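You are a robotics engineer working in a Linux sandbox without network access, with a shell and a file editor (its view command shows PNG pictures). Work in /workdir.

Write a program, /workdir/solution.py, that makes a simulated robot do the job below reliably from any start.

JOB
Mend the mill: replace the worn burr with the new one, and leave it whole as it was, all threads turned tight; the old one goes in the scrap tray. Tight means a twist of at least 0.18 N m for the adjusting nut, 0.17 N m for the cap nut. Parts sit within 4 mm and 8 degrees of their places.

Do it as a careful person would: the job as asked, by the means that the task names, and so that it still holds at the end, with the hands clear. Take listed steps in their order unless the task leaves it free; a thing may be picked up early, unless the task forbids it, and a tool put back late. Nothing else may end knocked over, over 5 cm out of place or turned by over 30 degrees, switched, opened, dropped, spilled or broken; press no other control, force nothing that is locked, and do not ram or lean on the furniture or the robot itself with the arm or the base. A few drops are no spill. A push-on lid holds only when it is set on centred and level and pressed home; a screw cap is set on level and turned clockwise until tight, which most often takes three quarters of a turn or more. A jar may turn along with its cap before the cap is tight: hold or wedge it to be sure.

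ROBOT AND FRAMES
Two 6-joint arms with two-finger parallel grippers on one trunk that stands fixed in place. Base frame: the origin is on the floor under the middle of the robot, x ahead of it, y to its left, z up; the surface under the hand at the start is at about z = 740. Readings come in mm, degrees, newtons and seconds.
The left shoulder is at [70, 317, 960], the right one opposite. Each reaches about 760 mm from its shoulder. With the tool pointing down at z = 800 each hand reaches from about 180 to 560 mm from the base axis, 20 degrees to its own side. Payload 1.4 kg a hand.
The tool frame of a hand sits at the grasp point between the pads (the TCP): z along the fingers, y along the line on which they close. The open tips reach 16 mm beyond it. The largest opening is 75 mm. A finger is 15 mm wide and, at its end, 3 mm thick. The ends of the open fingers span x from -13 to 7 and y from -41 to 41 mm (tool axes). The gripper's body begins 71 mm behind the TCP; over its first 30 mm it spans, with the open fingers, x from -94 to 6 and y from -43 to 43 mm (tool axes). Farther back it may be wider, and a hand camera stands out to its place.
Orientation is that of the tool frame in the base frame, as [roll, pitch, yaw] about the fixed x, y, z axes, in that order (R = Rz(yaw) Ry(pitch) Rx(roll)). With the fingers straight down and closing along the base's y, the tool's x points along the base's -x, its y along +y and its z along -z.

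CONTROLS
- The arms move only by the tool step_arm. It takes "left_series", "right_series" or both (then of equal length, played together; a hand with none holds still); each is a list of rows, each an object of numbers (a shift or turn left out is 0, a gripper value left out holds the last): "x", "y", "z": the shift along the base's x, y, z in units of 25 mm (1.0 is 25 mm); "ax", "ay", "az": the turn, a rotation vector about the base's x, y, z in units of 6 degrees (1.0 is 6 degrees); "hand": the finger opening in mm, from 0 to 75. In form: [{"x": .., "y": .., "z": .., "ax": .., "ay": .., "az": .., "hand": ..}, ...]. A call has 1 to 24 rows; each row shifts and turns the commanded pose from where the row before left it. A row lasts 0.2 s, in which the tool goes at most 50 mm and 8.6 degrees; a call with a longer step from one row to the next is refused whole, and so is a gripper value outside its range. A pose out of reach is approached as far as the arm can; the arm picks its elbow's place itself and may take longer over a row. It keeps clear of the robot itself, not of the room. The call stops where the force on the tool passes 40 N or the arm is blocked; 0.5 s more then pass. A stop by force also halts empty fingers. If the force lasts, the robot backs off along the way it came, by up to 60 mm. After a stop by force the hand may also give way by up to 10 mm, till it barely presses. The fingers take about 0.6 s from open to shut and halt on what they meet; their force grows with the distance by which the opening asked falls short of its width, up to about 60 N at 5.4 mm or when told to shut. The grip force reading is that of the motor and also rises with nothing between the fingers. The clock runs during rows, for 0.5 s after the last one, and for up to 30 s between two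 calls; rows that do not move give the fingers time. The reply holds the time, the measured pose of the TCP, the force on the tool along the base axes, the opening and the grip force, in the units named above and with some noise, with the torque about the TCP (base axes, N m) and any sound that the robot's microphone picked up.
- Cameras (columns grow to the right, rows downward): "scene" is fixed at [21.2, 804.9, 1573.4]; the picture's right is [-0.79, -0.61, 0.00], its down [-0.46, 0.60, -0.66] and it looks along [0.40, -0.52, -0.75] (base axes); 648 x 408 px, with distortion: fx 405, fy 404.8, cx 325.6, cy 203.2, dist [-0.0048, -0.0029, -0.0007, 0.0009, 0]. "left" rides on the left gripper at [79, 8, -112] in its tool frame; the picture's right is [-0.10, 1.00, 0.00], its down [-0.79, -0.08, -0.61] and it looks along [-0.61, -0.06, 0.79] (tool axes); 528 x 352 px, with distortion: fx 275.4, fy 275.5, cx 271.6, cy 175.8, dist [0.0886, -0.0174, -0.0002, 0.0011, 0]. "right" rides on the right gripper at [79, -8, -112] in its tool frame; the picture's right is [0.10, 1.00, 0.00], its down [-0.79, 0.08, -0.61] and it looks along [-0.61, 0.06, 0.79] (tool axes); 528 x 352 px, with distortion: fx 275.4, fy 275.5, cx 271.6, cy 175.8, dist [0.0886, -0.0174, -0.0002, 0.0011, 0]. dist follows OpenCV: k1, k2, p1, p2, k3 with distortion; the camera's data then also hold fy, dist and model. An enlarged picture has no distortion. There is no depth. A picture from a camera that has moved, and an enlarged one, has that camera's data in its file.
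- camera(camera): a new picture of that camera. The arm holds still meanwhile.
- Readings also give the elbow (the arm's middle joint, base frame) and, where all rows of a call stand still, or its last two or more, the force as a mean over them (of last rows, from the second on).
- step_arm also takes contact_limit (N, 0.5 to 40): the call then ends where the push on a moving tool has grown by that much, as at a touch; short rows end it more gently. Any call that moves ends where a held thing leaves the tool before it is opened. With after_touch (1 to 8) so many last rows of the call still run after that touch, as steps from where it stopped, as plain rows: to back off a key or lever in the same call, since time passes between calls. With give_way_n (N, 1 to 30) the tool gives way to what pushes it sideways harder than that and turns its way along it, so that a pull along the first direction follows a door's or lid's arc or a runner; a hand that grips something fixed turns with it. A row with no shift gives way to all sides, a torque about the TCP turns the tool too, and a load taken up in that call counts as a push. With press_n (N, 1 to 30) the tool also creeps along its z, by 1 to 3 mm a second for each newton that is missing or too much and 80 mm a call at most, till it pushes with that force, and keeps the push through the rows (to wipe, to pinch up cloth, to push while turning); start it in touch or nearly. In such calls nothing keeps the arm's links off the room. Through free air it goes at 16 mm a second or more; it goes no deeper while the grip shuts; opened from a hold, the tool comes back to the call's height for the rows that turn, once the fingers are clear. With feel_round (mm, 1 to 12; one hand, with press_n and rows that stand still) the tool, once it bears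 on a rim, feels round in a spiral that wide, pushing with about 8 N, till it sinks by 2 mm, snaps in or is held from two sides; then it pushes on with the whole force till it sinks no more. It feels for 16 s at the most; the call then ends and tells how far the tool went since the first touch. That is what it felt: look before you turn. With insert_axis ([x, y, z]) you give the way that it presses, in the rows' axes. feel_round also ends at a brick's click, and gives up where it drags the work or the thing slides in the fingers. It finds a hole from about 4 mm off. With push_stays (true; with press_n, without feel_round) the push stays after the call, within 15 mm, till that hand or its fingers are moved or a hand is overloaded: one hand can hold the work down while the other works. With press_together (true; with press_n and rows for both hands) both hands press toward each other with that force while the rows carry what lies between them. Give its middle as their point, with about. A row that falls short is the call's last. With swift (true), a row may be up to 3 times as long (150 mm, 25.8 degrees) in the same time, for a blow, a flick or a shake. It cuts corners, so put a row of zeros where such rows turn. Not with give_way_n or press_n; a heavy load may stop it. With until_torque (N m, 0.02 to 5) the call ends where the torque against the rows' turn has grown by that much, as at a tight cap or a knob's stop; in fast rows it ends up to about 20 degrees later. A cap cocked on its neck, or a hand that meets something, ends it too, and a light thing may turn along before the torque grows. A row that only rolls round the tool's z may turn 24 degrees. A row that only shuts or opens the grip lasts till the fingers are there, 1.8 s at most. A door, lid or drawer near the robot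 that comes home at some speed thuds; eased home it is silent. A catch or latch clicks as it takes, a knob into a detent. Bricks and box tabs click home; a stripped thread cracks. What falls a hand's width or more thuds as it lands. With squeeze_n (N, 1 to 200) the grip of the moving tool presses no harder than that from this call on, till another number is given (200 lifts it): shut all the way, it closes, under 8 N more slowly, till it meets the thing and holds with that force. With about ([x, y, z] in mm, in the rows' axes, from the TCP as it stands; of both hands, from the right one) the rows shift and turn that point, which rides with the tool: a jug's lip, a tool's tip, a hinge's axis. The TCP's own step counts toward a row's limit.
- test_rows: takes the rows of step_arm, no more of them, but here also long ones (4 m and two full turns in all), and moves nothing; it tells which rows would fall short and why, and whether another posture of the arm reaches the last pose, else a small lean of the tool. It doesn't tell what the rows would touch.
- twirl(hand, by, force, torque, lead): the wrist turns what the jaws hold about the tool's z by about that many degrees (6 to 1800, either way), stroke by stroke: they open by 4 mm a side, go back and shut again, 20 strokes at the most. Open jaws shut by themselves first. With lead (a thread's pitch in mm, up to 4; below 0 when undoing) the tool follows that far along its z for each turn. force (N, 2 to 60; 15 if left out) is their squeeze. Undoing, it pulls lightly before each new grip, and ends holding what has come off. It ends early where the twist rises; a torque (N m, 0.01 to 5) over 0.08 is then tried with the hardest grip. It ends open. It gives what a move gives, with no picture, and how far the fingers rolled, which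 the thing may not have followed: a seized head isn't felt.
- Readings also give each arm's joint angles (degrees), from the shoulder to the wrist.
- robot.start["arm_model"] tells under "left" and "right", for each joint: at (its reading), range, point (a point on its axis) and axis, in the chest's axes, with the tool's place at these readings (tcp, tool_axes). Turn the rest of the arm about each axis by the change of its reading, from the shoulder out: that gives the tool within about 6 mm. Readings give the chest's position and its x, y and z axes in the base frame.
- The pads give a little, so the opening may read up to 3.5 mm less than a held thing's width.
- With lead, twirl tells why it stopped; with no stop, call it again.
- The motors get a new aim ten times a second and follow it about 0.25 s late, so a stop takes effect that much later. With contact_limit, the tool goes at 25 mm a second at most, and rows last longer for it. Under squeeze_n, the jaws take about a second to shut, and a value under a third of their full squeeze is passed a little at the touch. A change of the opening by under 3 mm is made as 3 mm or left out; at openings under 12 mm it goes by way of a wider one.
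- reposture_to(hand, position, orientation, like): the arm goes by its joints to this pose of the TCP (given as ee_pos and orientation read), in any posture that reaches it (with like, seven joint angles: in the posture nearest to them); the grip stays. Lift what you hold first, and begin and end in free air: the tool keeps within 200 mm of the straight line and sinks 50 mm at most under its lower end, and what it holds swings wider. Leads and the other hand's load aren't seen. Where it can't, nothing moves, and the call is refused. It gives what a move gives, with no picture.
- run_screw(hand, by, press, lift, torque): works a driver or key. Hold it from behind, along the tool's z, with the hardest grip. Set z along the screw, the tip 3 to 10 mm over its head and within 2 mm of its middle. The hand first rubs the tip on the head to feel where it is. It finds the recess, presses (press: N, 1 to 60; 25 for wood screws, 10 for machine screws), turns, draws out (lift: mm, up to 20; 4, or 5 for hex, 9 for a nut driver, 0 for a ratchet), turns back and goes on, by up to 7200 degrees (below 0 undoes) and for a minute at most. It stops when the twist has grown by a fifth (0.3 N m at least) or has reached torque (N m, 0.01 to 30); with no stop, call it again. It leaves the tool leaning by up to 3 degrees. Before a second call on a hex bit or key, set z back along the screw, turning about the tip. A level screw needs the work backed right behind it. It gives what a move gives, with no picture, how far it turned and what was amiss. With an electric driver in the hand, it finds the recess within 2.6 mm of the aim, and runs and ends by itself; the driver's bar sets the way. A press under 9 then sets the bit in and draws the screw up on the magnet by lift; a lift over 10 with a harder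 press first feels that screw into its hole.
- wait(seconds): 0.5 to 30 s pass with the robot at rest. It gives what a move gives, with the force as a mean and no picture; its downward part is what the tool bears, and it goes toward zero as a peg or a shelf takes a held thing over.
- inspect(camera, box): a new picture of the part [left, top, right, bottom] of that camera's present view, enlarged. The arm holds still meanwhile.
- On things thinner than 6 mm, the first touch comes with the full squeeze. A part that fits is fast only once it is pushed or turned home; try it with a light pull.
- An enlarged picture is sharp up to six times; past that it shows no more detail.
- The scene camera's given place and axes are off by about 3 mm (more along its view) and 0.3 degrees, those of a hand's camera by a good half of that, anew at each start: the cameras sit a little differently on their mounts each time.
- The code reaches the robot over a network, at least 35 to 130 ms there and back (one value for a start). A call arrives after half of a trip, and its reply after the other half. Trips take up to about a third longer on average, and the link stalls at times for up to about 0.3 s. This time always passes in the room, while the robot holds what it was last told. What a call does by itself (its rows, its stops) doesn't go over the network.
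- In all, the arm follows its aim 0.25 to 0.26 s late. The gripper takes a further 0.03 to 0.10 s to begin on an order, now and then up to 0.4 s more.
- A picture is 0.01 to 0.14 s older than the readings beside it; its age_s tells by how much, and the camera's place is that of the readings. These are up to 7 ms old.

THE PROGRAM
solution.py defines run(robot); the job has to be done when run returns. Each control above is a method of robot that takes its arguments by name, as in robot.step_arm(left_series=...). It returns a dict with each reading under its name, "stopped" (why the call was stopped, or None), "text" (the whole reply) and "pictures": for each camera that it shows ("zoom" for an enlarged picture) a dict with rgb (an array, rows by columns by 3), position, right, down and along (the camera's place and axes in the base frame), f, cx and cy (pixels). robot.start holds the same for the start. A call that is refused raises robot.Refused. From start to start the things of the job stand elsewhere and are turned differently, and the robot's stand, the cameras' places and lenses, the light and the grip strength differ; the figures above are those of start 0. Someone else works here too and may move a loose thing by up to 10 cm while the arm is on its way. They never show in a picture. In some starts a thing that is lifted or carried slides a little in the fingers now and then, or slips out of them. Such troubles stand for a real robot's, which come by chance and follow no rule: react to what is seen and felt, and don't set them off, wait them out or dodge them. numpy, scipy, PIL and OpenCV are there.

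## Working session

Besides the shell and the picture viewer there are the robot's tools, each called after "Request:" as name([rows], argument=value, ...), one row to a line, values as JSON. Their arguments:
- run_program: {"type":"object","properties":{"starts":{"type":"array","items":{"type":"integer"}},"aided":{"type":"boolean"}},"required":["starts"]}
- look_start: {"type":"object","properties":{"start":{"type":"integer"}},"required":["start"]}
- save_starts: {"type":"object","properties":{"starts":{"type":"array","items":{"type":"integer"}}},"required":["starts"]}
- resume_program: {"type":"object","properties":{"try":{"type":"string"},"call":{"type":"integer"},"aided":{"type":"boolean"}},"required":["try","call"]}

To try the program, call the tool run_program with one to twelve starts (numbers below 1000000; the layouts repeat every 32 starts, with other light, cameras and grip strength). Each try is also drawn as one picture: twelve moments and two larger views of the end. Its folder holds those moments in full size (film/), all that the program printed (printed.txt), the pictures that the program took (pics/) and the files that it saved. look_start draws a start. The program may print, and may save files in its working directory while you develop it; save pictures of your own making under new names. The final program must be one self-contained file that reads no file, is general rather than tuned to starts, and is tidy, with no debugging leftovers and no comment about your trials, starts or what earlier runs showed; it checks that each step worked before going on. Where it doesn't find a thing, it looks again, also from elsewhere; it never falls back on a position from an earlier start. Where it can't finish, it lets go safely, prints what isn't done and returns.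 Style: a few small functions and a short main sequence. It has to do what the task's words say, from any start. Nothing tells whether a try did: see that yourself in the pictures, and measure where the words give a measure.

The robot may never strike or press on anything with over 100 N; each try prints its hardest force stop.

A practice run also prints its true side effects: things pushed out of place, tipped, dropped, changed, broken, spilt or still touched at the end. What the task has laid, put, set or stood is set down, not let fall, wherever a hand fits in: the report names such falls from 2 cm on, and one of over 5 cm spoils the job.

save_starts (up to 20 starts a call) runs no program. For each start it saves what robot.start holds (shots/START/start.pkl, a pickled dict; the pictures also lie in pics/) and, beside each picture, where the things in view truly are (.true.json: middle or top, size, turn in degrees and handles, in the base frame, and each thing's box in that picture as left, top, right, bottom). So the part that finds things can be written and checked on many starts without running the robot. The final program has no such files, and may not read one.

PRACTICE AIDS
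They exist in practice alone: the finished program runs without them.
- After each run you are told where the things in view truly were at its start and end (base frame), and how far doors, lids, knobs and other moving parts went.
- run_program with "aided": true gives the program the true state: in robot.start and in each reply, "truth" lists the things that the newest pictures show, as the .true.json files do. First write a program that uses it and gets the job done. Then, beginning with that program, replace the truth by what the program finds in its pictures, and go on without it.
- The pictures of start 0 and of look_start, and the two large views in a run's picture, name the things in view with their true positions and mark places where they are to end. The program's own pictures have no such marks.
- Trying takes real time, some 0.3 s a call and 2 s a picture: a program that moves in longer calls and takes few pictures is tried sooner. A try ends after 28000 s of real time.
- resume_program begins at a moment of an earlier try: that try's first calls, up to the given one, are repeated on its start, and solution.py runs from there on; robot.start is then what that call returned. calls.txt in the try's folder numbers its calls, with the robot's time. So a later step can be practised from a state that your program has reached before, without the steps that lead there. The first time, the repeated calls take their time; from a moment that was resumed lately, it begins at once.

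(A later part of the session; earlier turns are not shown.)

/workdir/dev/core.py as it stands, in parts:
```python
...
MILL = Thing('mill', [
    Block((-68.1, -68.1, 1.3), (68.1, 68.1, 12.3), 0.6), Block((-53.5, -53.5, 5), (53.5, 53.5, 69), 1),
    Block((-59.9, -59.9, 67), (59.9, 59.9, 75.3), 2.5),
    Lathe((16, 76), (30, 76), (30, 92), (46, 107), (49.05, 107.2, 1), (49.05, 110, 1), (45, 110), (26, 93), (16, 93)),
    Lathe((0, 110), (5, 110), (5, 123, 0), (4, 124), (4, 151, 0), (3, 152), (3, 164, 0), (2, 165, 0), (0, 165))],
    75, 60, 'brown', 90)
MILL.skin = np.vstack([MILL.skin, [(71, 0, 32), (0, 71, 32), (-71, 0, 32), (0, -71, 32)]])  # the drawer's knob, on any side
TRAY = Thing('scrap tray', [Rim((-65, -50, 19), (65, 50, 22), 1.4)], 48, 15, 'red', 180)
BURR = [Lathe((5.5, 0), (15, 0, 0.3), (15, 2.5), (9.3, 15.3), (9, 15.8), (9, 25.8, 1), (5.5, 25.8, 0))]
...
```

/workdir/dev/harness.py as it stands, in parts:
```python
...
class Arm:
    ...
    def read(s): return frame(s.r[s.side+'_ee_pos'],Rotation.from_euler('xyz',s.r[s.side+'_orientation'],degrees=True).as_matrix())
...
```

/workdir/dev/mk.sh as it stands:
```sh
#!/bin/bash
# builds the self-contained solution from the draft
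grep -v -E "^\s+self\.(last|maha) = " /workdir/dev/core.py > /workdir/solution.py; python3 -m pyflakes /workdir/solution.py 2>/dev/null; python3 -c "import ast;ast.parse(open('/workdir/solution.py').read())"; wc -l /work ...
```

```bash
cd /workdir; sed -n 470,900p dev/core.py
```

```text
        self.points, self.axes = points + chest, unit(axes)
        self.tool = frame(model['tcp'] + chest, Rotation.from_matrix(np.transpose(model['tool_axes'])).as_matrix())
        # The errors: joint offsets, joint play, and shifts of the base and of the tool.
        self.errors, self.spread = np.zeros(18), np.diag(np.square([3.0] * 6 + [PLAY] * 6 + [25, 25, 4, 4, 4, 4]))
        self.mount, self.calibrated = np.eye(4), False

    def __getitem__(self, name):
        return np.array(self.reading[f'{self.side}_{name}'])

    def note(self, reading):
        self.reading = reading
        axes = Rotation.from_euler('xyz', self['orientation'], degrees=True).as_matrix()
        self.read = frame(self['ee_pos'] + self.bias, axes)

    def chain(self, joints, errors):
        """The hand's pose at these joint readings, and how it shifts and turns with each joint."""
        T, points, axes = frame(errors[12:15]), [], []
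        for point, axis, angle in zip(self.points, self.axes, joints - self.zero + errors[:6] + errors[6:12]):
            points.append(apply(T, point))
            axes.append(T[:3, :3] @ axis)
            R = turn(axis * angle)
            T = T @ frame(point - R @ point, R)
        T = T @ self.tool @ frame(errors[15:])
        return T, np.c_[np.radians(np.cross(axes, T[:3, 3] - points)), axes].T

    def solve(self, pose, joints, errors):
        """The joint readings for a pose, found from those given; None where it is out of reach."""
        for _ in range(25):
            T, J = self.chain(joints, errors)
            miss = difference(pose, T)
            if norm(miss) < 0.02:
                return joints
            step = np.linalg.solve(J.T @ J + 0.002 * np.eye(6), J.T @ miss)
            joints = joints + step * min(1, 25 / np.abs(step).max())
        return None

    def joints(self):
        rough = self['joint angles'][self.JOINTS]
        T, J = self.chain(rough, np.zeros(18))
        return rough + np.linalg.solve(J.T @ J + 0.002 * np.eye(6), J.T @ difference(self.read, T))

    def pose(self):
        return self.chain(self.joints(), self.errors)[0]

    def call(self, control, **arguments):
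        try:
            self.note(getattr(self.robot, control)(**arguments))
        except self.robot.Refused as refusal:
            raise Setback(str(refusal)) from refusal
        return self.reading

    def play(self, rows, opening=None, **options):
        """Runs rows of shifts (mm) and turns (degrees); tells why they stopped, if they did."""
        for k in range(0, len(rows), 24):
            if self.call('step_arm', **{f'{self.side}_series': series(rows[k:k + 24], opening)}, **options)['stopped']:
                return self.reading['stopped']

    def rows(self, poses):
        """One row for each true pose."""
        joints, aims = self.joints(), [self.read]
        for pose in poses:
            joints = self.solve(pose, joints, self.errors)
            if joints is None:
                raise Setback(f'the {self.side} arm cannot reach {pose[:3, 3].round()}')
            aims.append(self.chain(joints, np.zeros(18))[0])
        return [difference(b, a) for a, b in zip(aims, aims[1:])]

    def go(self, pose, speed=40, within=None, **options):
        """Goes straight to a true pose, at so many mm a row. With within, it corrects till it is that near,
        or till the fingers bear on something."""
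        lag = np.zeros(6)
        for attempt in range(7 if within else 1):
            now, read = self.pose(), self.read
            shift, angle = norm(difference(pose @ frame(PINCH), now @ frame(PINCH)).reshape(2, 3), axis=1)
            if attempt and max(shift, angle) < within:
                break
            rows = np.array(self.rows(between(now, pose, int(max(shift / speed, angle / 7)) + 1)))
            rows *= 0.8 if attempt else 1
            stopped = self.play(rows, **options)
            if stopped:
                raise Setback(stopped)
            lag[:3] += (rows.sum(0) - difference(self.read, read))[:3]
            if within and lag[2] < -12:
                self.play([-lag / 2] * 2)
                break

    def circle(self, by, about, rise=0, **options):
        """Turns the hand round the vertical through a point; tells how far it got, and whether it was stopped."""
        start, count = self.pose(), int(abs(by) / 7) + 1
        stopped = self.play(self.rows(raised(turned(start, by * k / count, about), rise * k / count)
                                      for k in range(1, count + 1)), **options)
        return difference(self.pose(), start)[5], stopped

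    def bearing(self, point):
        x, y, _ = point - self.points[0] - self.errors[12:15]
        return np.degrees(np.arctan2(y, x))

    def distance(self, points):
        return norm((points - self.points[0] - self.errors[12:15])[..., :2], axis=-1)

    def reaches(self, pose):
        joints = self.solve(pose, np.r_[-self.bearing(pose[:3, 3]), self.zero[1:]], self.errors)
        return joints is not None and (self.range[:, 0] + 3 < joints).all() and (joints < self.range[:, 1] - 3).all() \
            and joints[2] + min(self.errors[2], 0) > 40

    def spares_robot(self, poses):
        """Whether the hand can go through these poses without meeting the robot itself."""
        reply = self.robot.test_rows(**{f'{self.side}_series': series(self.rows(poses))})
        return not reply.get(f'{self.side} hand would fall short')

    def above(self, pose):
        """The pose at travelling height, tipped ahead and drawn in as far as the reach demands."""
        tipped = pose @ frame(PINCH, turn([0, min(lean_of(pose) - 5, 0), 0])) @ frame(-PINCH)
        high = raised(tipped, max(TABLE + 225 - apply(pose, PINCH)[2], 0))
        inward = turn(self.bearing(pose[:3, 3]) * UP) @ [-1, 0, 0]
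        return next(filter(self.reaches, (frame(back * inward) @ high for back in range(0, 400, 15))), high)

    def travel(self, pose, opening=None):
        self.go(self.above(self.pose()))
        self.go(self.above(pose), opening=opening)
        self.go(pose, 25)

    def lookout(self, radius, bearing):
        """A high pose from which the hand's camera sees much of the table."""
        place = self.points[0] * [1, 1, 0] + turn(self.sign * bearing * UP) @ [radius, 0, TABLE + 260]
        return pinch(place, self.sign * bearing, radius / 11 - 16)

    def grip(self, opening, squeeze=30):
        self.play([np.zeros(6)], opening, squeeze_n=squeeze)

    def look(self, point=None, radius=0):
        """A picture from the hand's camera; with a point, enlarged to that radius around it."""
        if point is None:
            picture = self.robot.camera(camera=self.side)['pictures'][self.side]
        else:
            point = apply(inv(self.pose() @ self.mount), point)
            size = radius * self.wide.picture['f'] / norm(point - self.wide.pose[:3, 3])
            half = np.array([1.5, 1]) * np.clip(size, 30, 170)
            middle = np.clip(self.wide.pixels(point), half, self.wide.size - half)
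            box = np.int32(np.r_[middle - half, middle + half]).tolist()
            picture = self.robot.inspect(camera=self.side, box=box)['pictures']['zoom']
        view = View(picture)
        self.read = view.pose @ inv(self.wide.pose)
        view.pose = self.pose() @ self.mount @ self.wide.pose
        view.screens.append(Placed([Gripper(self['gripper_width'])], self.pose()))
        return view

    def find_mount(self, view):
        """Corrects the camera's place on the hand by where the fingers show."""
        fit = view.fit([Gripper(self['gripper_width'], -1)], np.eye(4), give(2.5, 0.1), reach=5)
        if fit.quality > 0.8:
            self.mount = inv(fit.pose)
        return fit.quality > 0.8

    def calibrate(self, view, shapes, T, pivot=(0, 0, 130)):
        """Corrects the arm's errors by where the view shows shapes that are known to be at pose T."""
        spread = self.spread.copy()
        spread[6:12], spread[:, 6:12] = 0, 0
        spread[6:12, 6:12] = np.eye(6) * PLAY ** 2
        hand, J = self.chain(self.joints(), self.errors)
        H = np.hstack([J, J, np.eye(6, 3), np.eye(6, 3) @ hand[:3, :3]])
        H[:3] += np.radians(np.cross(H[3:].T, apply(T, pivot) - hand[:3, 3])).T
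        H = -np.kron(np.eye(2), T[:3, :3].T) @ H
        far = norm(apply(T, pivot) - view.pose[:3, 3]) > 230
        expected = H @ spread @ H.T + (give(3, 1) if far else give(0.2, 0.03))
        fit = view.refine(shapes, T, expected, pivot, min(45, 3 * np.sqrt(expected.diagonal().max())))
        if fit.quality < 0.62 or fit.count < (110 if far else 35):
            return False
        self.maha = np.sqrt(fit.change @ inv(expected) @ fit.change)
        gain = spread @ H.T @ inv(expected)
        play, self.errors[6:12] = self.errors[6:12].copy(), 0
        self.errors += gain @ (fit.change + H[:, 6:12] @ play)
        self.spread = spread - gain @ (expected - fit.spread) @ gain.T
        self.calibrated = True
        return True


# ---------------------------------------------------------------- the job

LOOKOUTS = [(260, -20), (260, -50), (260, 12), (260, 45), (170, 0), (170, -40),
            (390, -35), (390, -10), (390, -55), (390, 20)]  # from a shoulder: radius and bearing
REST = (260, 45)
LEANS = (15, 20, 10, 25, 5, 30, 0, 35, 40, 44, 48, 51, -10, -20, -30)
ROOMY, TIGHT = (20, 10, 5), (2, -2, -6)  # margins round the balls that enclose the hand; small balls shrink less
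TIPPINGS = ((0, -30, 42), (180, 42, -30))  # the hand's heading on a fallen part, its lean before and after
SPAN = 50  # half of a turning stroke, in degrees
BODY = np.array([(82, 0, -120, 32), (-44, 22, -100, 52), (-44, -22, -100, 52), (-44, 0, -170, 50), (-44, 0, -240, 48),
                 (-78, 28, -87, 23), (-78, -28, -87, 23)])  # balls that enclose the hand: x, y, z, radius
FINGER = np.array([(-22, 7, -48, 28), (-9, 5, -15, 17), (-5, 2, 4, 10), (-5, 1.5, 12.5, 5), (2, 1.5, 12.5, 5)])


def hand_balls(opening):
    finger = FINGER + [0, opening / 2, 0, 0]
    return np.vstack([BODY, finger, finger * [1, -1, 1, 1]])


class Job:
    """What is known of the table, and the steps of the work."""

    def __init__(self, robot):
        self.arms = [Arm(robot, side) for side in ('left', 'right')]
        self.arm = self.arms[0]  # the one in use
        self.loose = {}  # the poses of the things on the table
        self.stack = {part: frame(part.seat * UP) for part in (WORN, SPACER, NUT, COVER, CRANK, CAP)}  # on the mill
        self.held = {}  # in the hand
        self.bare = np.zeros(GRID.shape[:2], bool)
        self.crank_yaw = None  # on the mill, as it was found
        self.drag = 0  # the torque that the joints' friction shows while a nut runs freely
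        self.variant = 0  # changes with each setback, so that the next go differs a little

    def pose(self, thing):
        if thing in self.held:
            return self.arm.pose() @ self.held[thing]
        return self.loose[MILL] @ self.stack[thing] if thing in self.stack else self.loose[thing]

    def note(self, thing, pose, where):
        """Keeps a thing's pose among the loose, the stacked or the held."""
        for poses in (self.loose, self.stack, self.held):
            poses.pop(thing, None)
        base = self.loose[MILL] if where is self.stack else self.arm.pose() if where is self.held else np.eye(4)
        where[thing] = inv(base) @ pose

    def others(self, *things):
        known = [*self.loose, *self.held, *(self.stack if MILL in self.loose else ())]
        return [other for other in known if other not in things]

    def form(self, thing):
        """The thing itself, or the form in which it lies after a fall."""
        return next((form for form in thing.forms if form in self.others()), thing)

    def use(self, arm):
        if arm is not self.arm:
            self.arm.travel(self.arm.lookout(*REST))
            self.arm = arm

    # ------------------------------------------------------------ finding things

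    def screens(self, *things):
        return [Placed(other.shapes, self.pose(other)) for other in self.others(*things)]

    def look(self, point, radius, *things):
        """An enlarged view of some things, screened by all the others."""
        view = self.arm.look(point, radius)
        view.screens += self.screens(*things)
        return view

    def mill_shapes(self, with_cover=True):
        return MILL.shapes + [Placed(part.shapes, pose, with_cover and part is COVER)
                              for part, pose in self.stack.items()]

    def sight_mill(self, with_cover=True):
        """Calibrates the arm on the mill, if that shows where it should. The cover, which has some play
        on the shaft, counts as a landmark either in the first or in the second attempt."""
        point = apply(self.loose[MILL], 110 * UP)
        radius = 45 + 0.15 * norm(point - apply(self.arm.pose(), EYE)) + 35 * (COVER in self.held)
        view = self.look(point, radius, MILL, *self.stack)
        return any(self.arm.calibrate(view, self.mill_shapes(shown), self.loose[MILL])
                   for shown in (with_cover, not with_cover))

    def visit_mill(self):
        """Calibrates the arm from above the mill; tells whether that worked."""
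        hub = apply(self.loose[MILL], CRANK.seat * UP)
        for back, aside in ((70, 0), (90, 20), (90, -20), (120, 0)):
            heading = self.arm.bearing(hub) + aside
            self.arm.travel(self.arm.above(pinch(hub + turn(heading * UP) @ [-back, 0, 0], heading, 15)), 75)
            if self.sight_mill():
                return True
        return False

    def skins(self, *things):
        """Points all over what is known, but for these things."""
        return np.vstack([np.empty((0, 3))] + [apply(self.pose(other), other.skin) for other in self.others(*things)])

    def spot(self, thing, wide, best=0.65):
        """The form and the pose of a thing that shows on the table in a wide view, if its fit is better than best."""
        hidden, small, spotted = [thing, *self.stack] if thing is MILL else thing.forms, thing.colour == 'other', None
        spread = give((20, 20, 4), 0.5, 10) if self.arm.calibrated else give(25, 4, 10)
        known = self.skins(*hidden) if small else np.empty((0, 3))
        for place in wide.blobs(thing.colour, thing.middle[2], thing.radius, known):
            middle = place + thing.middle
            if best > 0.82 or (small and not wide.shows(middle[None])[0]) or thing.dark == (not wide.is_dark(middle)):
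                continue
            radius = 12 + max(1.8 * thing.radius, thing.skin[:, 0].max())
            view = self.look(middle, radius, *hidden)
            if small:
                view.screens.clear()
            for form in thing.forms:
                guesses = [upright(place, yaw) for yaw in range(0, form.period or 1, 12)]
                fit = view.recognise(self.mill_shapes() if thing is MILL else form.shapes, guesses, spread, form.middle,
                                     6 + 0.5 * thing.radius)
                if fit.quality > best + 0.03 * (form is not thing) and fit.count > min(35 + 1.5 * thing.radius, 115):
                    eye = view.pose[:3, 3]
                    sight = apply(fit.pose, form.middle) - eye
                    depth = (TABLE + form.middle[2] - eye[2]) / sight[2] if self.arm.calibrated else 1
                    best, spotted = fit.quality, (form, upright(eye + depth * sight - form.middle, yaw_of(fit.pose)))
        return spotted

    def get_bearings(self):
        """Calibrates the arm on the mill, from a lookout and then from near by. The first arm places the mill."""
        arm, first = self.arm, MILL not in self.loose
        for lookout in LOOKOUTS:
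            arm.travel(arm.lookout(*lookout), 0)
            spotted = self.spot(MILL, arm.look(), 0.65 if first else 0.56)
            if spotted:
                self.loose.setdefault(MILL, raised(spotted[1], TABLE - spotted[1][2, 3]))
                arm.errors[12:14] = (self.loose[MILL] - spotted[1])[:2, 3]
                self.sight_mill()
                if self.visit_mill() or arm.calibrated:
                    return
                arm.errors[12:14] = 0
                if first:
                    del self.loose[MILL]

    def scan(self, things, least=0.65):
        """Notes the bare table in view, and those of the things that show; returns the others."""
        self.sight_mill()
        wide = self.arm.look()
        bare = cv2.copyMakeBorder(np.float32(wide.masks()['bare'])[1:-1, 1:-1], 1, 1, 1, 1, cv2.BORDER_CONSTANT)
        self.bare |= sample(bare, wide.pixels(GRID)) > 0.5
        spotted = {thing: self.spot(thing, wide, least) for thing in things}
        for thing, (form, pose) in filter(lambda pair: pair[1], spotted.items()):
            before = self.loose.pop(self.form(thing), pose)
            quarters = round((yaw_of(before) - yaw_of(pose)) / 90) * (thing is MILL)
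            self.loose[form] = turned(pose, 90 * quarters, pose[:3, 3])
        return [thing for thing in things if not spotted[thing]]

    def search(self, thing):
        """Looks for a thing from above where the hand is, then from one lookout after another: first for a clear
        sight of it, then for any. Tells whether it showed."""
        last = self.loose.get(self.form(thing), frame((450, 0, TABLE)))[:3, 3]
        lookouts = [(arm, arm.lookout(*lookout)) for arm in self.arms for lookout in LOOKOUTS]
        lookouts.sort(key=lambda pair: norm(apply(pair[1], (-120, 0, 260)) - last) + 150 * (pair[0] is not self.arm))
        for least, (arm, pose) in product((0.73, 0.6), [(self.arm, self.arm.above(self.arm.pose())), *lookouts]):
            self.use(arm)
            arm.travel(pose, 0)
            if not self.scan([thing], least):
                return True
        return False

    def find(self, thing):
        if not self.search(thing):
            raise Trouble(f'the {thing.name} is nowhere to be seen')

    def survey(self):
        """Finds the mill, the new burr, the tray and the free room; the arm nearer to the mill will work on it."""
        missing = [NEW, TRAY]
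        for arm in self.arms:
            arm.find_mount(arm.wide)
            arm.travel(arm.lookout(*REST), 0)
        for arm in self.arms * 2:
            if not arm.calibrated:
                self.use(arm)
                self.get_bearings()
                for lookout in LOOKOUTS[:4] * arm.calibrated:
                    arm.travel(arm.lookout(*lookout), 0)
                    missing = self.scan(missing)
        if MILL not in self.loose:
            raise Trouble('the mill is nowhere to be seen')
        self.arms = sorted((arm for arm in self.arms if arm.calibrated), key=lambda arm: arm.distance(self.axis(0)))
        for thing in missing:
            self.find(thing)
        self.use(self.arms[0])

    def crank_error(self, yaw):
        """Looks which way the crank points on the mill; returns the turn from there to that yaw."""
        hub, hanging = self.axis(CRANK.seat), np.eye(4) if CAP in self.stack else SAG
        for _ in range(3):
            if self.visit_mill():
                guesses = [upright(hub, guess) @ hanging for guess in range(0, 360, 10)]
                fit = self.look(hub, 115, CRANK).recognise(CRANK.shapes, guesses, give(1, 3, 8), CRANK.middle, 0)
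                if fit.quality > 0.65:
                    self.note(CRANK, fit.pose, self.stack)
                    return wrap(yaw - yaw_of(fit.pose))
        raise Setback('the crank does not show on the mill')

    def crank_home(self):
        return yaw_of(self.loose[MILL]) + self.crank_yaw

    def measure(self, part, doubt):
        """Takes a close look at a part that should be within so many mm of its noted pose."""
        pose, on_mill = self.pose(part), part in self.stack
        if on_mill and not self.sight_mill(part is not COVER):
            raise Setback('the mill is not where it was')
        view = self.look(apply(pose, 0.7 * part.hold), part.radius + 12 + 2 * doubt, part)
        tilt = 3 if on_mill and part is CRANK else 0.4
        spread = give((0.5, 0.5, doubt) if on_mill else doubt, tilt, 4 if part.period else 0.01)
        fit = view.recognise(part.shapes, [pose], spread, part.middle, 0 if on_mill else 2 * doubt)
        sunk = on_mill and not part.seat - 3 < fit.pose[2, 3] - TABLE < part.mouth + 5
        if sunk or fit.quality < (0.4 if on_mill else 0.55):
            raise Setback(f'the {part.name} is not where it should be')
        sight = apply(fit.pose, part.middle) - view.pose[:3, 3]
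        too_deep = max(TABLE - 4.5 - fit.pose[2, 3], 0)  # no part lies below the table
        self.note(part, frame(too_deep * sight / sight[2]) @ fit.pose, self.stack if on_mill else self.loose)
        return norm((fit.pose - pose)[:3, 3])

    def check_grip(self, part):
        """Sees how a part sits in the fingers now; tells whether that was clear."""
        self.feel_grip(part)
        pose = self.pose(part)
        view = self.look(apply(pose, 0.7 * part.hold), part.radius + 14, part)
        yaw = 4 if part.period else 0.01
        firm = view.recognise(part.shapes, [pose], give(1.5, 1.5, yaw), part.hold, 2)
        tilted = [pose @ frame(part.hold, turn([0, tilt, 0])) @ frame(-part.hold) for tilt in (0, -12, 12)]
        slid = view.recognise(part.shapes, tilted, give((4, 1, 4), 8, yaw), part.hold, 7)
        fit = slid if slid.quality > firm.quality + 0.1 else firm
        if fit.quality > 0.55:
            self.note(part, fit.pose, self.held)
        return fit.quality > 0.55

    def feel_grip(self, part):
        if not -4.5 < self.arm['gripper_width'] - part.width < 2:
            raise Setback(f'the {part.name} is not in the fingers')

    # ------------------------------------------------------------ planning

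    def on_mill(self, pose):
        return norm((pose - self.loose[MILL])[:2, 3]) < 30

    def lift(self, pose):
        """How far a part has to rise from this pose before it may move sideways."""
        return TABLE + TIP + 15 - pose[2, 3] if self.on_mill(pose) else 40

    def allows(self, arm, part, pose, grasp, obstacles, margin):
        """Whether the arm can take or leave the part at this pose, touching nothing else."""
        low, near = pose @ grasp, raised(upright(pose[:3, 3], yaw_of(pose)) @ grasp, self.lift(pose))
        if self.on_mill(pose):
            ends = (-SPAN, SPAN) if part.pitch else (0,)
            steepest = 26 if arm.distance(pose[:3, 3]) < 460 else 36
            return -1 < lean_of(grasp) < steepest and all(arm.reaches(turned(hand, by, pose[:3, 3])) for by in ends
                                                          for hand in (near, low, raised(low, self.lift(pose))))
        if not (arm.reaches(low) and arm.reaches(near)):
```

```bash
cd /workdir; sed -n 900,1344p dev/core.py
```

```text
        if not (arm.reaches(low) and arm.reaches(near)):
            return False
        high, (*centres, radii) = arm.above(near), hand_balls(part.width + 14).T
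        way = [low, *between(low, near, 4), *between(near, high, 10)]
        balls = np.array([apply(hand, np.transpose(centres)) for hand in way])
        if (obstacles.query(balls)[0] < radii + max(margin, 0) + min(margin, 0) * radii / 50).any():
            return False
        if balls[..., 0].min() < 240:
            self.use(arm)
            return arm.spares_robot([high, near, low])
        return True

    def stance(self, arm, part, pose, grasp, margin, yaw=None, exact=False):
        """The pose turned so that the arm can work there: facing it, or with the part as near that yaw as may be."""
        facing, sweep = arm.bearing(pose[:3, 3]) - yaw_of(grasp) - 180, 80 if margin in ROOMY else 140
        yaw, exact = (facing + (0, 20, -20)[self.variant], False) if yaw is None else (yaw, exact)
        yaws = sorted(facing + np.arange(-sweep, sweep + 1, 10), key=lambda other: abs(wrap(other - yaw)))
        obstacles = cKDTree(self.skins(part))
        poses = (turned(pose, other - yaw_of(pose), pose[:3, 3]) for other in [yaw] + yaws * (not exact))
        return next((pose for pose in poses if self.allows(arm, part, pose, grasp, obstacles, margin)), None)

    def free_places(self, arm, part, grasp, taker, margin):
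        """Poses on the bare table where the arm can leave the part for the taker; the handy and roomy ones first."""
        room = 4 * distance_transform_edt(np.pad(cv2.medianBlur(np.uint8(self.bare), 5), 1))[1:-1, 1:-1]
        wide, obstacles = room[::4, ::4] > 55, cKDTree(self.skins(part))
        places = GRID[::4, ::4][wide]
        stretch = np.maximum(*(np.abs(one.distance(places) - 365) for one in (arm, taker)))
        cramp = np.maximum(130 - room[::4, ::4][wide], 0) + np.maximum(95 - obstacles.query(places + 10 * UP)[0], 0)
        cost = np.maximum(stretch / 4, 2 * stretch - 120) + cramp + norm(places - self.loose[MILL][:3, 3], axis=1) / 10
        retake = pinch(part.hold, 0, 20)
        for place in places[np.argsort(cost)]:
            for aside in (0, 25, -25):
                pose = upright(place, arm.bearing(place) + aside - yaw_of(grasp) - 180)
                body = apply(pose, part.skin)
                roomy = sample(np.float32(room), (body[None, :, :2] - GRID[0, 0, :2]) / 4).min() > 25 \
                    and obstacles.query(body)[0].min() > 40 and self.allows(arm, part, pose, grasp, obstacles, margin)
                if roomy and (taker is arm or self.stance(taker, part, pose, retake, margin) is not None):
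                    yield pose

    def destination(self, arm, part, grasp, goal=None, taker=None, margin=10):
        """The pose at which the arm can leave the part at its goal (None for anywhere on the table), else None."""
        if goal is MILL:
            yaw = self.crank_home() if part is CRANK else None
            return self.stance(arm, part, raised(self.loose[MILL], part.seat), grasp, margin, yaw)
        if goal is TRAY:
            return self.stance(arm, part, raised(self.loose[TRAY], 4), grasp, margin)
        return next(self.free_places(arm, part, grasp, taker or arm, margin), None)

    def plan(self, part, goal):
        """An arm, its grasp, and the poses at which it takes and leaves the part. Where no arm can take it
        to its goal, that is a place on the way; the goal that is reached comes last."""
        worker, pose = self.arms[0], self.pose(part)
        taker = min(self.arms, key=lambda arm: arm.distance(self.loose[TRAY][:3, 3])) if goal is TRAY else worker
        goals, yaw = dict.fromkeys([goal, None]), yaw_of(pose) if part.period else None
        ways = [(reached, margin) for margins in (ROOMY, TIGHT) for reached in goals for margin in margins]
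        for (reached, margin), lean in product(ways, LEANS[self.variant:] + LEANS[:self.variant]):
            for arm in self.arms[:1 if part in self.stack or reached is MILL else 2]:
                behind = part is CRANK and abs(wrap(yaw_of(pose) - arm.bearing(pose[:3, 3]))) > 90
                grasp = pinch(part.hold, 180 * behind, lean)
                source = self.stance(arm, part, pose, grasp, margin, yaw, part in self.loose)
                target = None if source is None else self.destination(arm, part, grasp, reached, taker, max(margin, 5))
                if target is not None:
                    return arm, grasp, source, target, reached
        raise Setback(f'no arm can move the {part.name}')

    def plan_tipping(self, form):
        """An arm, its grasp on a fallen part, that grasp tipped, and the poses at which it takes and leaves the part.
        It is left with room for a full tipping; one that can be tipped only a little is merely taken there."""
        pose = self.pose(form)
        ways = [(slack, margin) for margins in (ROOMY, TIGHT) for slack in range(0, 71, 7) for margin in margins]
        for (slack, margin), arm, (heading, first, last) in product(ways, self.arms, TIPPINGS):
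            full, grasp = (pinch(form.hold, heading, first + less * np.sign(last)) for less in (0, slack))
            source = self.stance(arm, form, pose, grasp, margin, yaw_of(pose) if form.period else None, True)
            tipped = pinch(form.hold, heading, last) if slack < 25 else grasp
            for target in () if source is None else self.free_places(arm, form, tipped, arm, max(margin, 5)):
                if self.stance(arm, form, target, full, margin + 10, yaw_of(target), True) is not None:
                    return arm, grasp, tipped, source, target
        raise Setback(f'no arm can stand the {form.name} up')

    # ------------------------------------------------------------ handling

    def slide(self, part, line, step, end, firmness=13):
        """Steps the held part up or down the vertical through a pose, till its foot is that far above the pose
        or it resists. Returns its height, and, if it resists, how far the hand lags behind its aim."""
        lag, short, (x, y, height) = 0, 0, (self.pose(part) - line)[:3, 3]
        while (end - height) * step > 0:
            play = 1 if short > 0.35 * abs(step) else 0.8 / max(np.hypot(x, y), 0.8)
            self.arm.go(frame([x * play, y * play, height + step]) @ line @ inv(self.held[part]), 3)
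            self.feel_grip(part)
            aim, (x, y, height) = height + step, (self.pose(part) - line)[:3, 3]
            short = (aim - height) * np.sign(step)
            lag = max(0, lag + short)
            if lag > (7 if step < 0 and self.arm['contact_force'][2] > 9 else firmness):
                return height, lag
        return height, 0

    def ease(self, rise):
        self.arm.play([np.r_[rise * UP, 0, 0, 0] / 2] * 2 * bool(rise))

    def close_on(self, part, squeeze):
        self.arm.grip(0, squeeze)
        self.feel_grip(part)

    def approach(self, part, source, grasp):
        """Brings the open fingers down round a part, and sees where exactly that is."""
        arm, on_mill = self.arm, part in self.stack
        if not part.period:
            self.note(part, source, self.stack if on_mill else self.loose)
        arm.travel(raised(self.pose(part) @ grasp, self.lift(source)), part.width + 14)
        if on_mill:
            self.sight_mill()
        else:
            self.measure(part, 8)
        arm.go(raised(self.pose(part) @ grasp, 20), 15, within=2)
        arm.go(self.pose(part) @ grasp, 6, within=1.5)
        self.measure(part, 2)

    def take(self, part, source, grasp):
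        """Pinches a part and lifts it clear; a nut is unscrewed first."""
        arm, on_mill = self.arm, part in self.stack
        if on_mill and part is CRANK:
            self.swing_crank(yaw_of(source), 6)
        self.approach(part, source, grasp)
        if on_mill and part.pitch:
            return self.unscrew(part, yaw_of(source), grasp)
        arm.go(self.pose(part) @ grasp, 6, within=0.8)
        self.close_on(part, part.squeeze)
        if not self.draw_up(part):
            raise Setback(f'the {part.name} sticks')

    def draw_up(self, part):
        """Lifts the pinched part clear; tells whether it came."""
        pose, where = self.pose(part), self.stack if part in self.stack else self.loose
        line = upright(pose[:3, 3], yaw_of(pose))
        self.note(part, pose, self.held)
        if where is self.stack:
            height, lag = self.slide(part, line, 6, 10)
            if lag:
                self.ease(-0.7 * lag)
                self.note(part, pose, where)
                return False
            self.slide(part, line, 10, self.lift(line) - 8)
        self.arm.go(raised(line, self.lift(line)) @ inv(self.held[part]), 6)
        self.check_grip(part)
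        return True

    def let_go(self, part, where):
        pose = self.pose(part)
        self.arm.grip(part.width + 14)
        self.note(part, upright(pose[:3, 3], yaw_of(pose)), where)
        self.arm.go(raised(self.arm.pose(), self.lift(pose)), 10)

    def hover(self, part, target):
        self.arm.travel(raised(target, 40) @ inv(self.held[part]))
        self.feel_grip(part)

    def lower(self, part, target, askew=False):
        """Lowers the held part till it bears on the table or the tray, and lets go. Askew, it may bear early."""
        leeway, firmness = (32, 10) if askew else (14, 13)
        self.arm.go(raised(target, leeway + 6) @ inv(self.held[part]), 8)
        height, lag = self.slide(part, target, -5, -30, firmness)
        if height > leeway or not lag:
            self.bare[norm(GRID - target[:3, 3], axis=-1) < 20] = False
            raise Setback(f'the {part.name} does not come to stand')
        self.ease(lag)
        self.let_go(part, self.loose)

    def set_down(self, part, target):
        self.hover(part, target)
        self.check_grip(part)
        self.lower(part, target)
        self.measure(part, 4)

    def check_tray(self, point):
        """Makes sure that the tray, and no bare table, lies all round a point."""
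        view = self.look(point, 60, TRAY)
        ring = point + np.array([turn(angle * UP) @ [r, 0, 0] for angle in range(0, 360, 10) for r in (21, 26)])
        ring, masks = view.pixels(ring[view.shows(ring)]), view.masks()
        if len(ring) < 10 or share(masks['bare'], ring) > 0.15 or share(masks['red'], ring) < 0.15:
            raise Setback('the scrap tray is not where it was')

    def put_in_tray(self, part, target):
        self.hover(part, target)
        self.check_grip(part)
        self.check_tray(target[:3, 3])
        self.lower(part, target)
        self.measure(part, 4)
        self.check_tray(self.pose(part)[:3, 3])

    def tip_up(self, part):
        """Takes a fallen part and lets it down with the wrist tipped, so that it rolls toward upright."""
        form = self.form(part)
        arm, grasp, tipped, source, target = self.plan_tipping(form)
        self.use(arm)
        self.take(form, source, grasp)
        arm.go(arm.above(arm.pose()))
        self.held[form] = inv(tipped)
        self.hover(form, target)
        self.lower(form, target, askew=True)
        self.find(part)

    def put_on(self, part, target):
        """Threads the held part on the shaft and lowers it to its seat; a nut is screwed down."""
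        line = turned(target, SPAN * bool(part.pitch), target[:3, 3])
        tip, bottom = TIP - part.seat, part.mouth - part.seat
        self.arm.travel(raised(line, tip + 15) @ inv(self.held[part]))
        for nudge in ((0, 0, 0), (0, 0, 0), (1, 0, 0), (-1, 0, 0)):
            self.arm.go(raised(line, tip + 15) @ inv(self.held[part]), 6)
            if not (self.sight_mill() and self.check_grip(part)):
                raise Setback(f'the {part.name} cannot be aimed at the shaft')
            self.arm.go(raised(line, tip + 6) @ inv(self.held[part]), 4, within=1)
            self.sight_mill()
            self.arm.go(raised(line, tip + 2) @ frame(nudge) @ inv(self.held[part]), 3, within=0.6)
            height, lag = self.slide(part, line, -5, bottom - 7)
            if lag and height < bottom + 2.5 and norm((self.pose(part) - line)[:2, 3]) < 3:
                break
            self.ease(lag)
            self.slide(part, line, 10, tip)
        else:
            raise Setback(f'the {part.name} does not go on the shaft')
        if part.pitch:
            return self.screw(part, yaw_of(target))
        self.ease(0.8 * lag)
        self.let_go(part, self.stack)
        self.note(part, line @ SAG if part is CRANK else line, self.stack)
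        if self.measure(part, 2) > 3:
            raise Setback(f'the {part.name} is not down on its seat')

    # ------------------------------------------------------------ turning

    def regrip(self, nut, yaw, grasp, squeeze, look=False):
        """Opens the fingers, takes the hand round to that yaw and pinches the nut again."""
        self.arm.grip(nut.width + 11)
        self.note(nut, upright(self.axis(self.stack[nut][2, 3]), yaw), self.stack)
        if look:
            self.arm.go(raised(self.pose(nut) @ grasp, 1))
            self.measure(nut, 1.5)
            self.note(nut, upright(self.axis(np.clip(self.stack[nut][2, 3], nut.seat, nut.mouth)), yaw), self.stack)
        self.arm.go(self.pose(nut) @ grasp, within=1)
        self.close_on(nut, squeeze)

    def axis(self, height):
        return apply(self.loose[MILL], height * UP)

    def twist(self, nut, by, press=0, **options):
        """Turns the pinched nut along its thread; tells whether a rise in the torque stopped it."""
        self.ease(-press)
        done, stopped = self.arm.circle(by, self.axis(0), by / 360 * nut.pitch, **options)
        self.stack[nut][2, 3] += done / 360 * nut.pitch
        self.note(nut, turned(self.pose(nut), done, self.axis(0)), self.stack)
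        return bool(stopped)

    def unscrew(self, nut, yaw, grasp):
        """Undoes a nut stroke by stroke and lifts it off; one that has slipped back on the shaft may need no stroke."""
        for stroke in range(45):
            self.regrip(nut, yaw - SPAN, grasp, 200 if stroke % 6 == 0 else 35, look=stroke % 6 == 5)
            height = self.stack[nut][2, 3]
            slipped = stroke == 0 and height > nut.mouth - 1
            stopped = slipped or self.twist(nut, 2 * SPAN, until_torque=5 if height < nut.seat + 1 else 0.25)
            if self.stack[nut][2, 3] > nut.mouth - (1 if stopped else 0.1 * nut.pitch):
                self.stack[nut][2, 3] = nut.mouth
                if self.draw_up(nut):
                    if nut is CAP:
                        self.stack[CRANK] = upright(CRANK.seat * UP, yaw_of(self.stack[CRANK])) @ SAG
                    return
        raise Trouble(f'the {nut.name} does not come off')

    def screw(self, nut, yaw):
        """Runs the held nut down from the start of its thread to its seat."""
        grasp, drag = pinch(nut.hold, 0, lean_of(self.arm.pose())), []
        self.note(nut, upright(self.axis(nut.mouth), yaw + SPAN), self.stack)
        self.twist(nut, -2 * SPAN)
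        self.ease(8)
        for stroke in range(45):
            self.regrip(nut, yaw + SPAN, grasp, 30, look=stroke % 6 == 3)
            press = 7 * (stroke < 4 or self.stack[nut][2, 3] > nut.mouth - nut.pitch)
            stopped = self.twist(nut, -2 * SPAN, press, until_torque=0.15)
            if not stopped:
                drag.append(self.arm['wrist_torque'][2])
                self.ease(press)
            if self.stack[nut][2, 3] < nut.seat + (1 if stopped else -0.5):
                self.drag = np.median(drag)
                return self.let_go(nut, self.stack)
        raise Setback(f'the {nut.name} does not run down its thread')

    def seize(self, nut, aside):
        """Comes down on a nut in the mill and pinches it hard, the hand turned aside by that much."""
        _, grasp, source, *_ = self.plan(nut, MILL)
        self.approach(nut, source, grasp)
        self.regrip(nut, yaw_of(source) + aside, grasp, 200)

    def swing_crank(self, yaw, within):
        """Turns the loose crank by its knob till it points that way."""
        arm = self.arm
        for _ in range(7):
            by = self.crank_error(yaw)
            if abs(by) < within:
                return
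            by, knob = np.clip(by, -60, 60), apply(self.pose(CRANK), KNOB)
            hands = (pinch(knob, arm.bearing(knob) - by / 2, lean) for lean in (15, 20, 25, 30, 35, 40, 45))
            hand = next((hand for hand in hands if all(arm.reaches(raised(turned(hand, k * by, self.axis(0)), 45))
                                                       for k in (0, 1))), None)
            if hand is None:
                break
            arm.travel(raised(hand, 45), 44)
            self.sight_mill()
            arm.go(hand, 8, within=1.5)
            arm.grip(0, 10)
            arm.circle(by, self.axis(0), 2 * (CAP not in self.stack))
            arm.grip(44)
            arm.go(raised(arm.pose(), 40), 10)
        raise Setback('the crank does not turn to where it should point')

    # ------------------------------------------------------------ whole steps

    def empty_hand(self, form):
        """Sets down what the fingers still hold, or notes where it was lost; opens them and draws them clear."""
        self.arm.call('wait', seconds=1)
        if form in self.held:
            pose = self.pose(form)
            if abs(self.arm['gripper_width'] - form.width + 1) < 4:
                self.arm.go(raised(self.arm.pose(), max(self.lift(pose), 0)), 6)
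                target = self.destination(self.arm, form, inv(self.held[form]))
                if target is None:
                    raise Trouble(f'there is no room to set the {form.name} down')
                self.hover(form, target)
                return self.lower(form, target, askew=True)
            if self.on_mill(pose) and pose[2, 3] < TABLE + TIP - 3:
                self.note(form, upright(self.axis(form.mouth), yaw_of(pose)), self.stack)
            else:
                self.note(form, upright([*pose[:2, 3], TABLE], yaw_of(pose)), self.loose)
        self.arm.grip(np.clip(self.arm['gripper_width'], form.width + 14, 75))
        self.arm.go(raised(self.arm.pose(), np.clip(TABLE + TIP + 30 - self.arm.pose()[2, 3], 0, 50)), 10)

    def recover(self, part):
        """Empties the hand after a setback, and finds the part and where it belongs again."""
        self.empty_hand(self.form(part))
        if part not in self.stack and not self.search(part):
            lost_at = self.pose(self.form(part))
            if not self.on_mill(lost_at):
                raise Trouble(f'the {part.name} is nowhere to be seen')
            self.note(part, upright(self.axis(part.mouth), yaw_of(lost_at)), self.stack)
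        if part is WORN:
            self.find(TRAY)
        self.use(self.arms[0])
        if not self.visit_mill():
            self.find(MILL)

    def carry(self, part, goal):
        """Takes a part to its goal (None for anywhere on the table) or a step nearer; tells whether it is there."""
        if self.form(part) is not part:
            return self.tip_up(part)
        arm, grasp, source, target, reached = self.plan(part, goal)
        self.use(arm)
        self.take(part, source, grasp)
        {MILL: self.put_on, TRAY: self.put_in_tray, None: self.set_down}[reached](part, target)
        return reached is goal

    def examine(self, crank):
        """Notes which way the crank points."""
        self.crank_yaw = -self.crank_error(yaw_of(self.loose[MILL]))
        return crank in self.stack

    def remove(self, part):
        return self.carry(part, None)

    def scrap(self, part):
        return self.carry(part, TRAY)

    def fit(self, part):
        return self.carry(part, MILL)

    def point(self, crank):
        """Turns the crank, while it is loose, to about where it pointed at first."""
        self.swing_crank(self.crank_home(), 15)
        return crank in self.stack

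    def tighten(self, nut):
        """Turns a nut on in small steps till the torque, less the joints' own drag, stands well above what tight means.
        Tells whether it got so far, and is on its seat."""
        self.seize(nut, SPAN)
        start, torques = self.arm.pose(), [0]
        for row in self.arm.rows(turned(start, -by, self.axis(0)) for by in range(3, 2 * SPAN, 3)):
            self.arm.play([row, np.zeros(6), np.zeros(6)])
            torques.append(self.arm['wrist_torque'][2] - self.drag)
            if np.mean(torques[-2:]) > 0.3:
                break
        self.let_go(nut, self.stack)
        self.measure(nut, 2)
        return np.convolve(torques, [0.5, 0.5]).max() > 0.25 and self.stack[nut][2, 3] < nut.seat + 1.5

    def lock(self, cap):
        """Tightens the cap nut with the crank pointing as at first. Running down, the nut drags the crank along."""
        if abs(self.crank_error(self.crank_home())) > 4:
            self.seize(cap, -25)
            self.twist(cap, 50)
            self.let_go(cap, self.stack)
            self.swing_crank(self.crank_home(), 2.5)
        return self.tighten(cap) and abs(self.crank_error(self.crank_home())) < 5

    def persist(self, step, part):
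        """Repeats a step till it tells that it is done, and recovers from its setbacks."""
        upset, setbacks, self.variant = False, 0, 0
        for _ in range(20):
            try:
                if upset:
                    self.recover(part)
                upset = False
                if step(part):
                    return
            except Setback as setback:
                print(f'Another go: {setback}.')
                upset, setbacks = True, setbacks + 1
                self.variant = setbacks % 3
                if setbacks > 8:
                    break
        raise Trouble(f'the {part.name} resists all goes')

    def finish(self):
        """Lets go of whatever is in the hand, and takes the hand away."""
        try:
            self.empty_hand(next(iter(self.held), NUT))
            self.arm.travel(self.arm.lookout(*REST))
        except Trouble as trouble:
            print(f'Letting go where the hand is: {trouble}.')
            self.arm.play([np.r_[-12 * UP, 0, 0, 0]] * 24 * len(self.held), contact_limit=10)
            self.arm.grip(75)
            self.arm.play([np.r_[20 * UP, 0, 0, 0]] * 4)


def run(robot):
    job = Job(robot)
    steps = [(job.examine, CRANK),
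             (job.remove, CAP), (job.remove, CRANK), (job.remove, COVER), (job.remove, NUT), (job.remove, SPACER),
             (job.scrap, WORN), (job.fit, NEW),
             (job.fit, SPACER), (job.fit, NUT), (job.tighten, NUT), (job.fit, COVER),
             (job.fit, CRANK), (job.point, CRANK), (job.fit, CAP), (job.lock, CAP)]
    try:
        job.survey()
        while steps:
            job.persist(*steps[0])
            del steps[0]
    except Trouble as trouble:
        print(f'Stopped: {trouble}. Not done:', ', '.join(f'{step.__name__} the {part.name}' for step, part in steps))
    job.finish()
```

```bash
cd /workdir; python3 - <<'E'
p='dev/core.py'
s=open(p).read()
old="MILL.skin = np.vstack([MILL.skin, [(71, 0, 32), (0, 71, 32), (-71, 0, 32), (0, -71, 32)]])  # the drawer's knob, on any side\n"
new="MILL.skin = np.vstack([MILL.skin, [(71, 0, 32), (0, 71, 32), (-71, 0, 32), (0, -71, 32)]])  # the drawer's knob\n"
assert old in s
s=s.replace(old,new)
open(p,'w').write(s)
E
bash dev/mk.sh; awk 'length>120{print FILENAME": "FNR": "length}' solution.py; cp solution.py dev/sol_043.py
```

```text
1342 /workdir/solution.py
```

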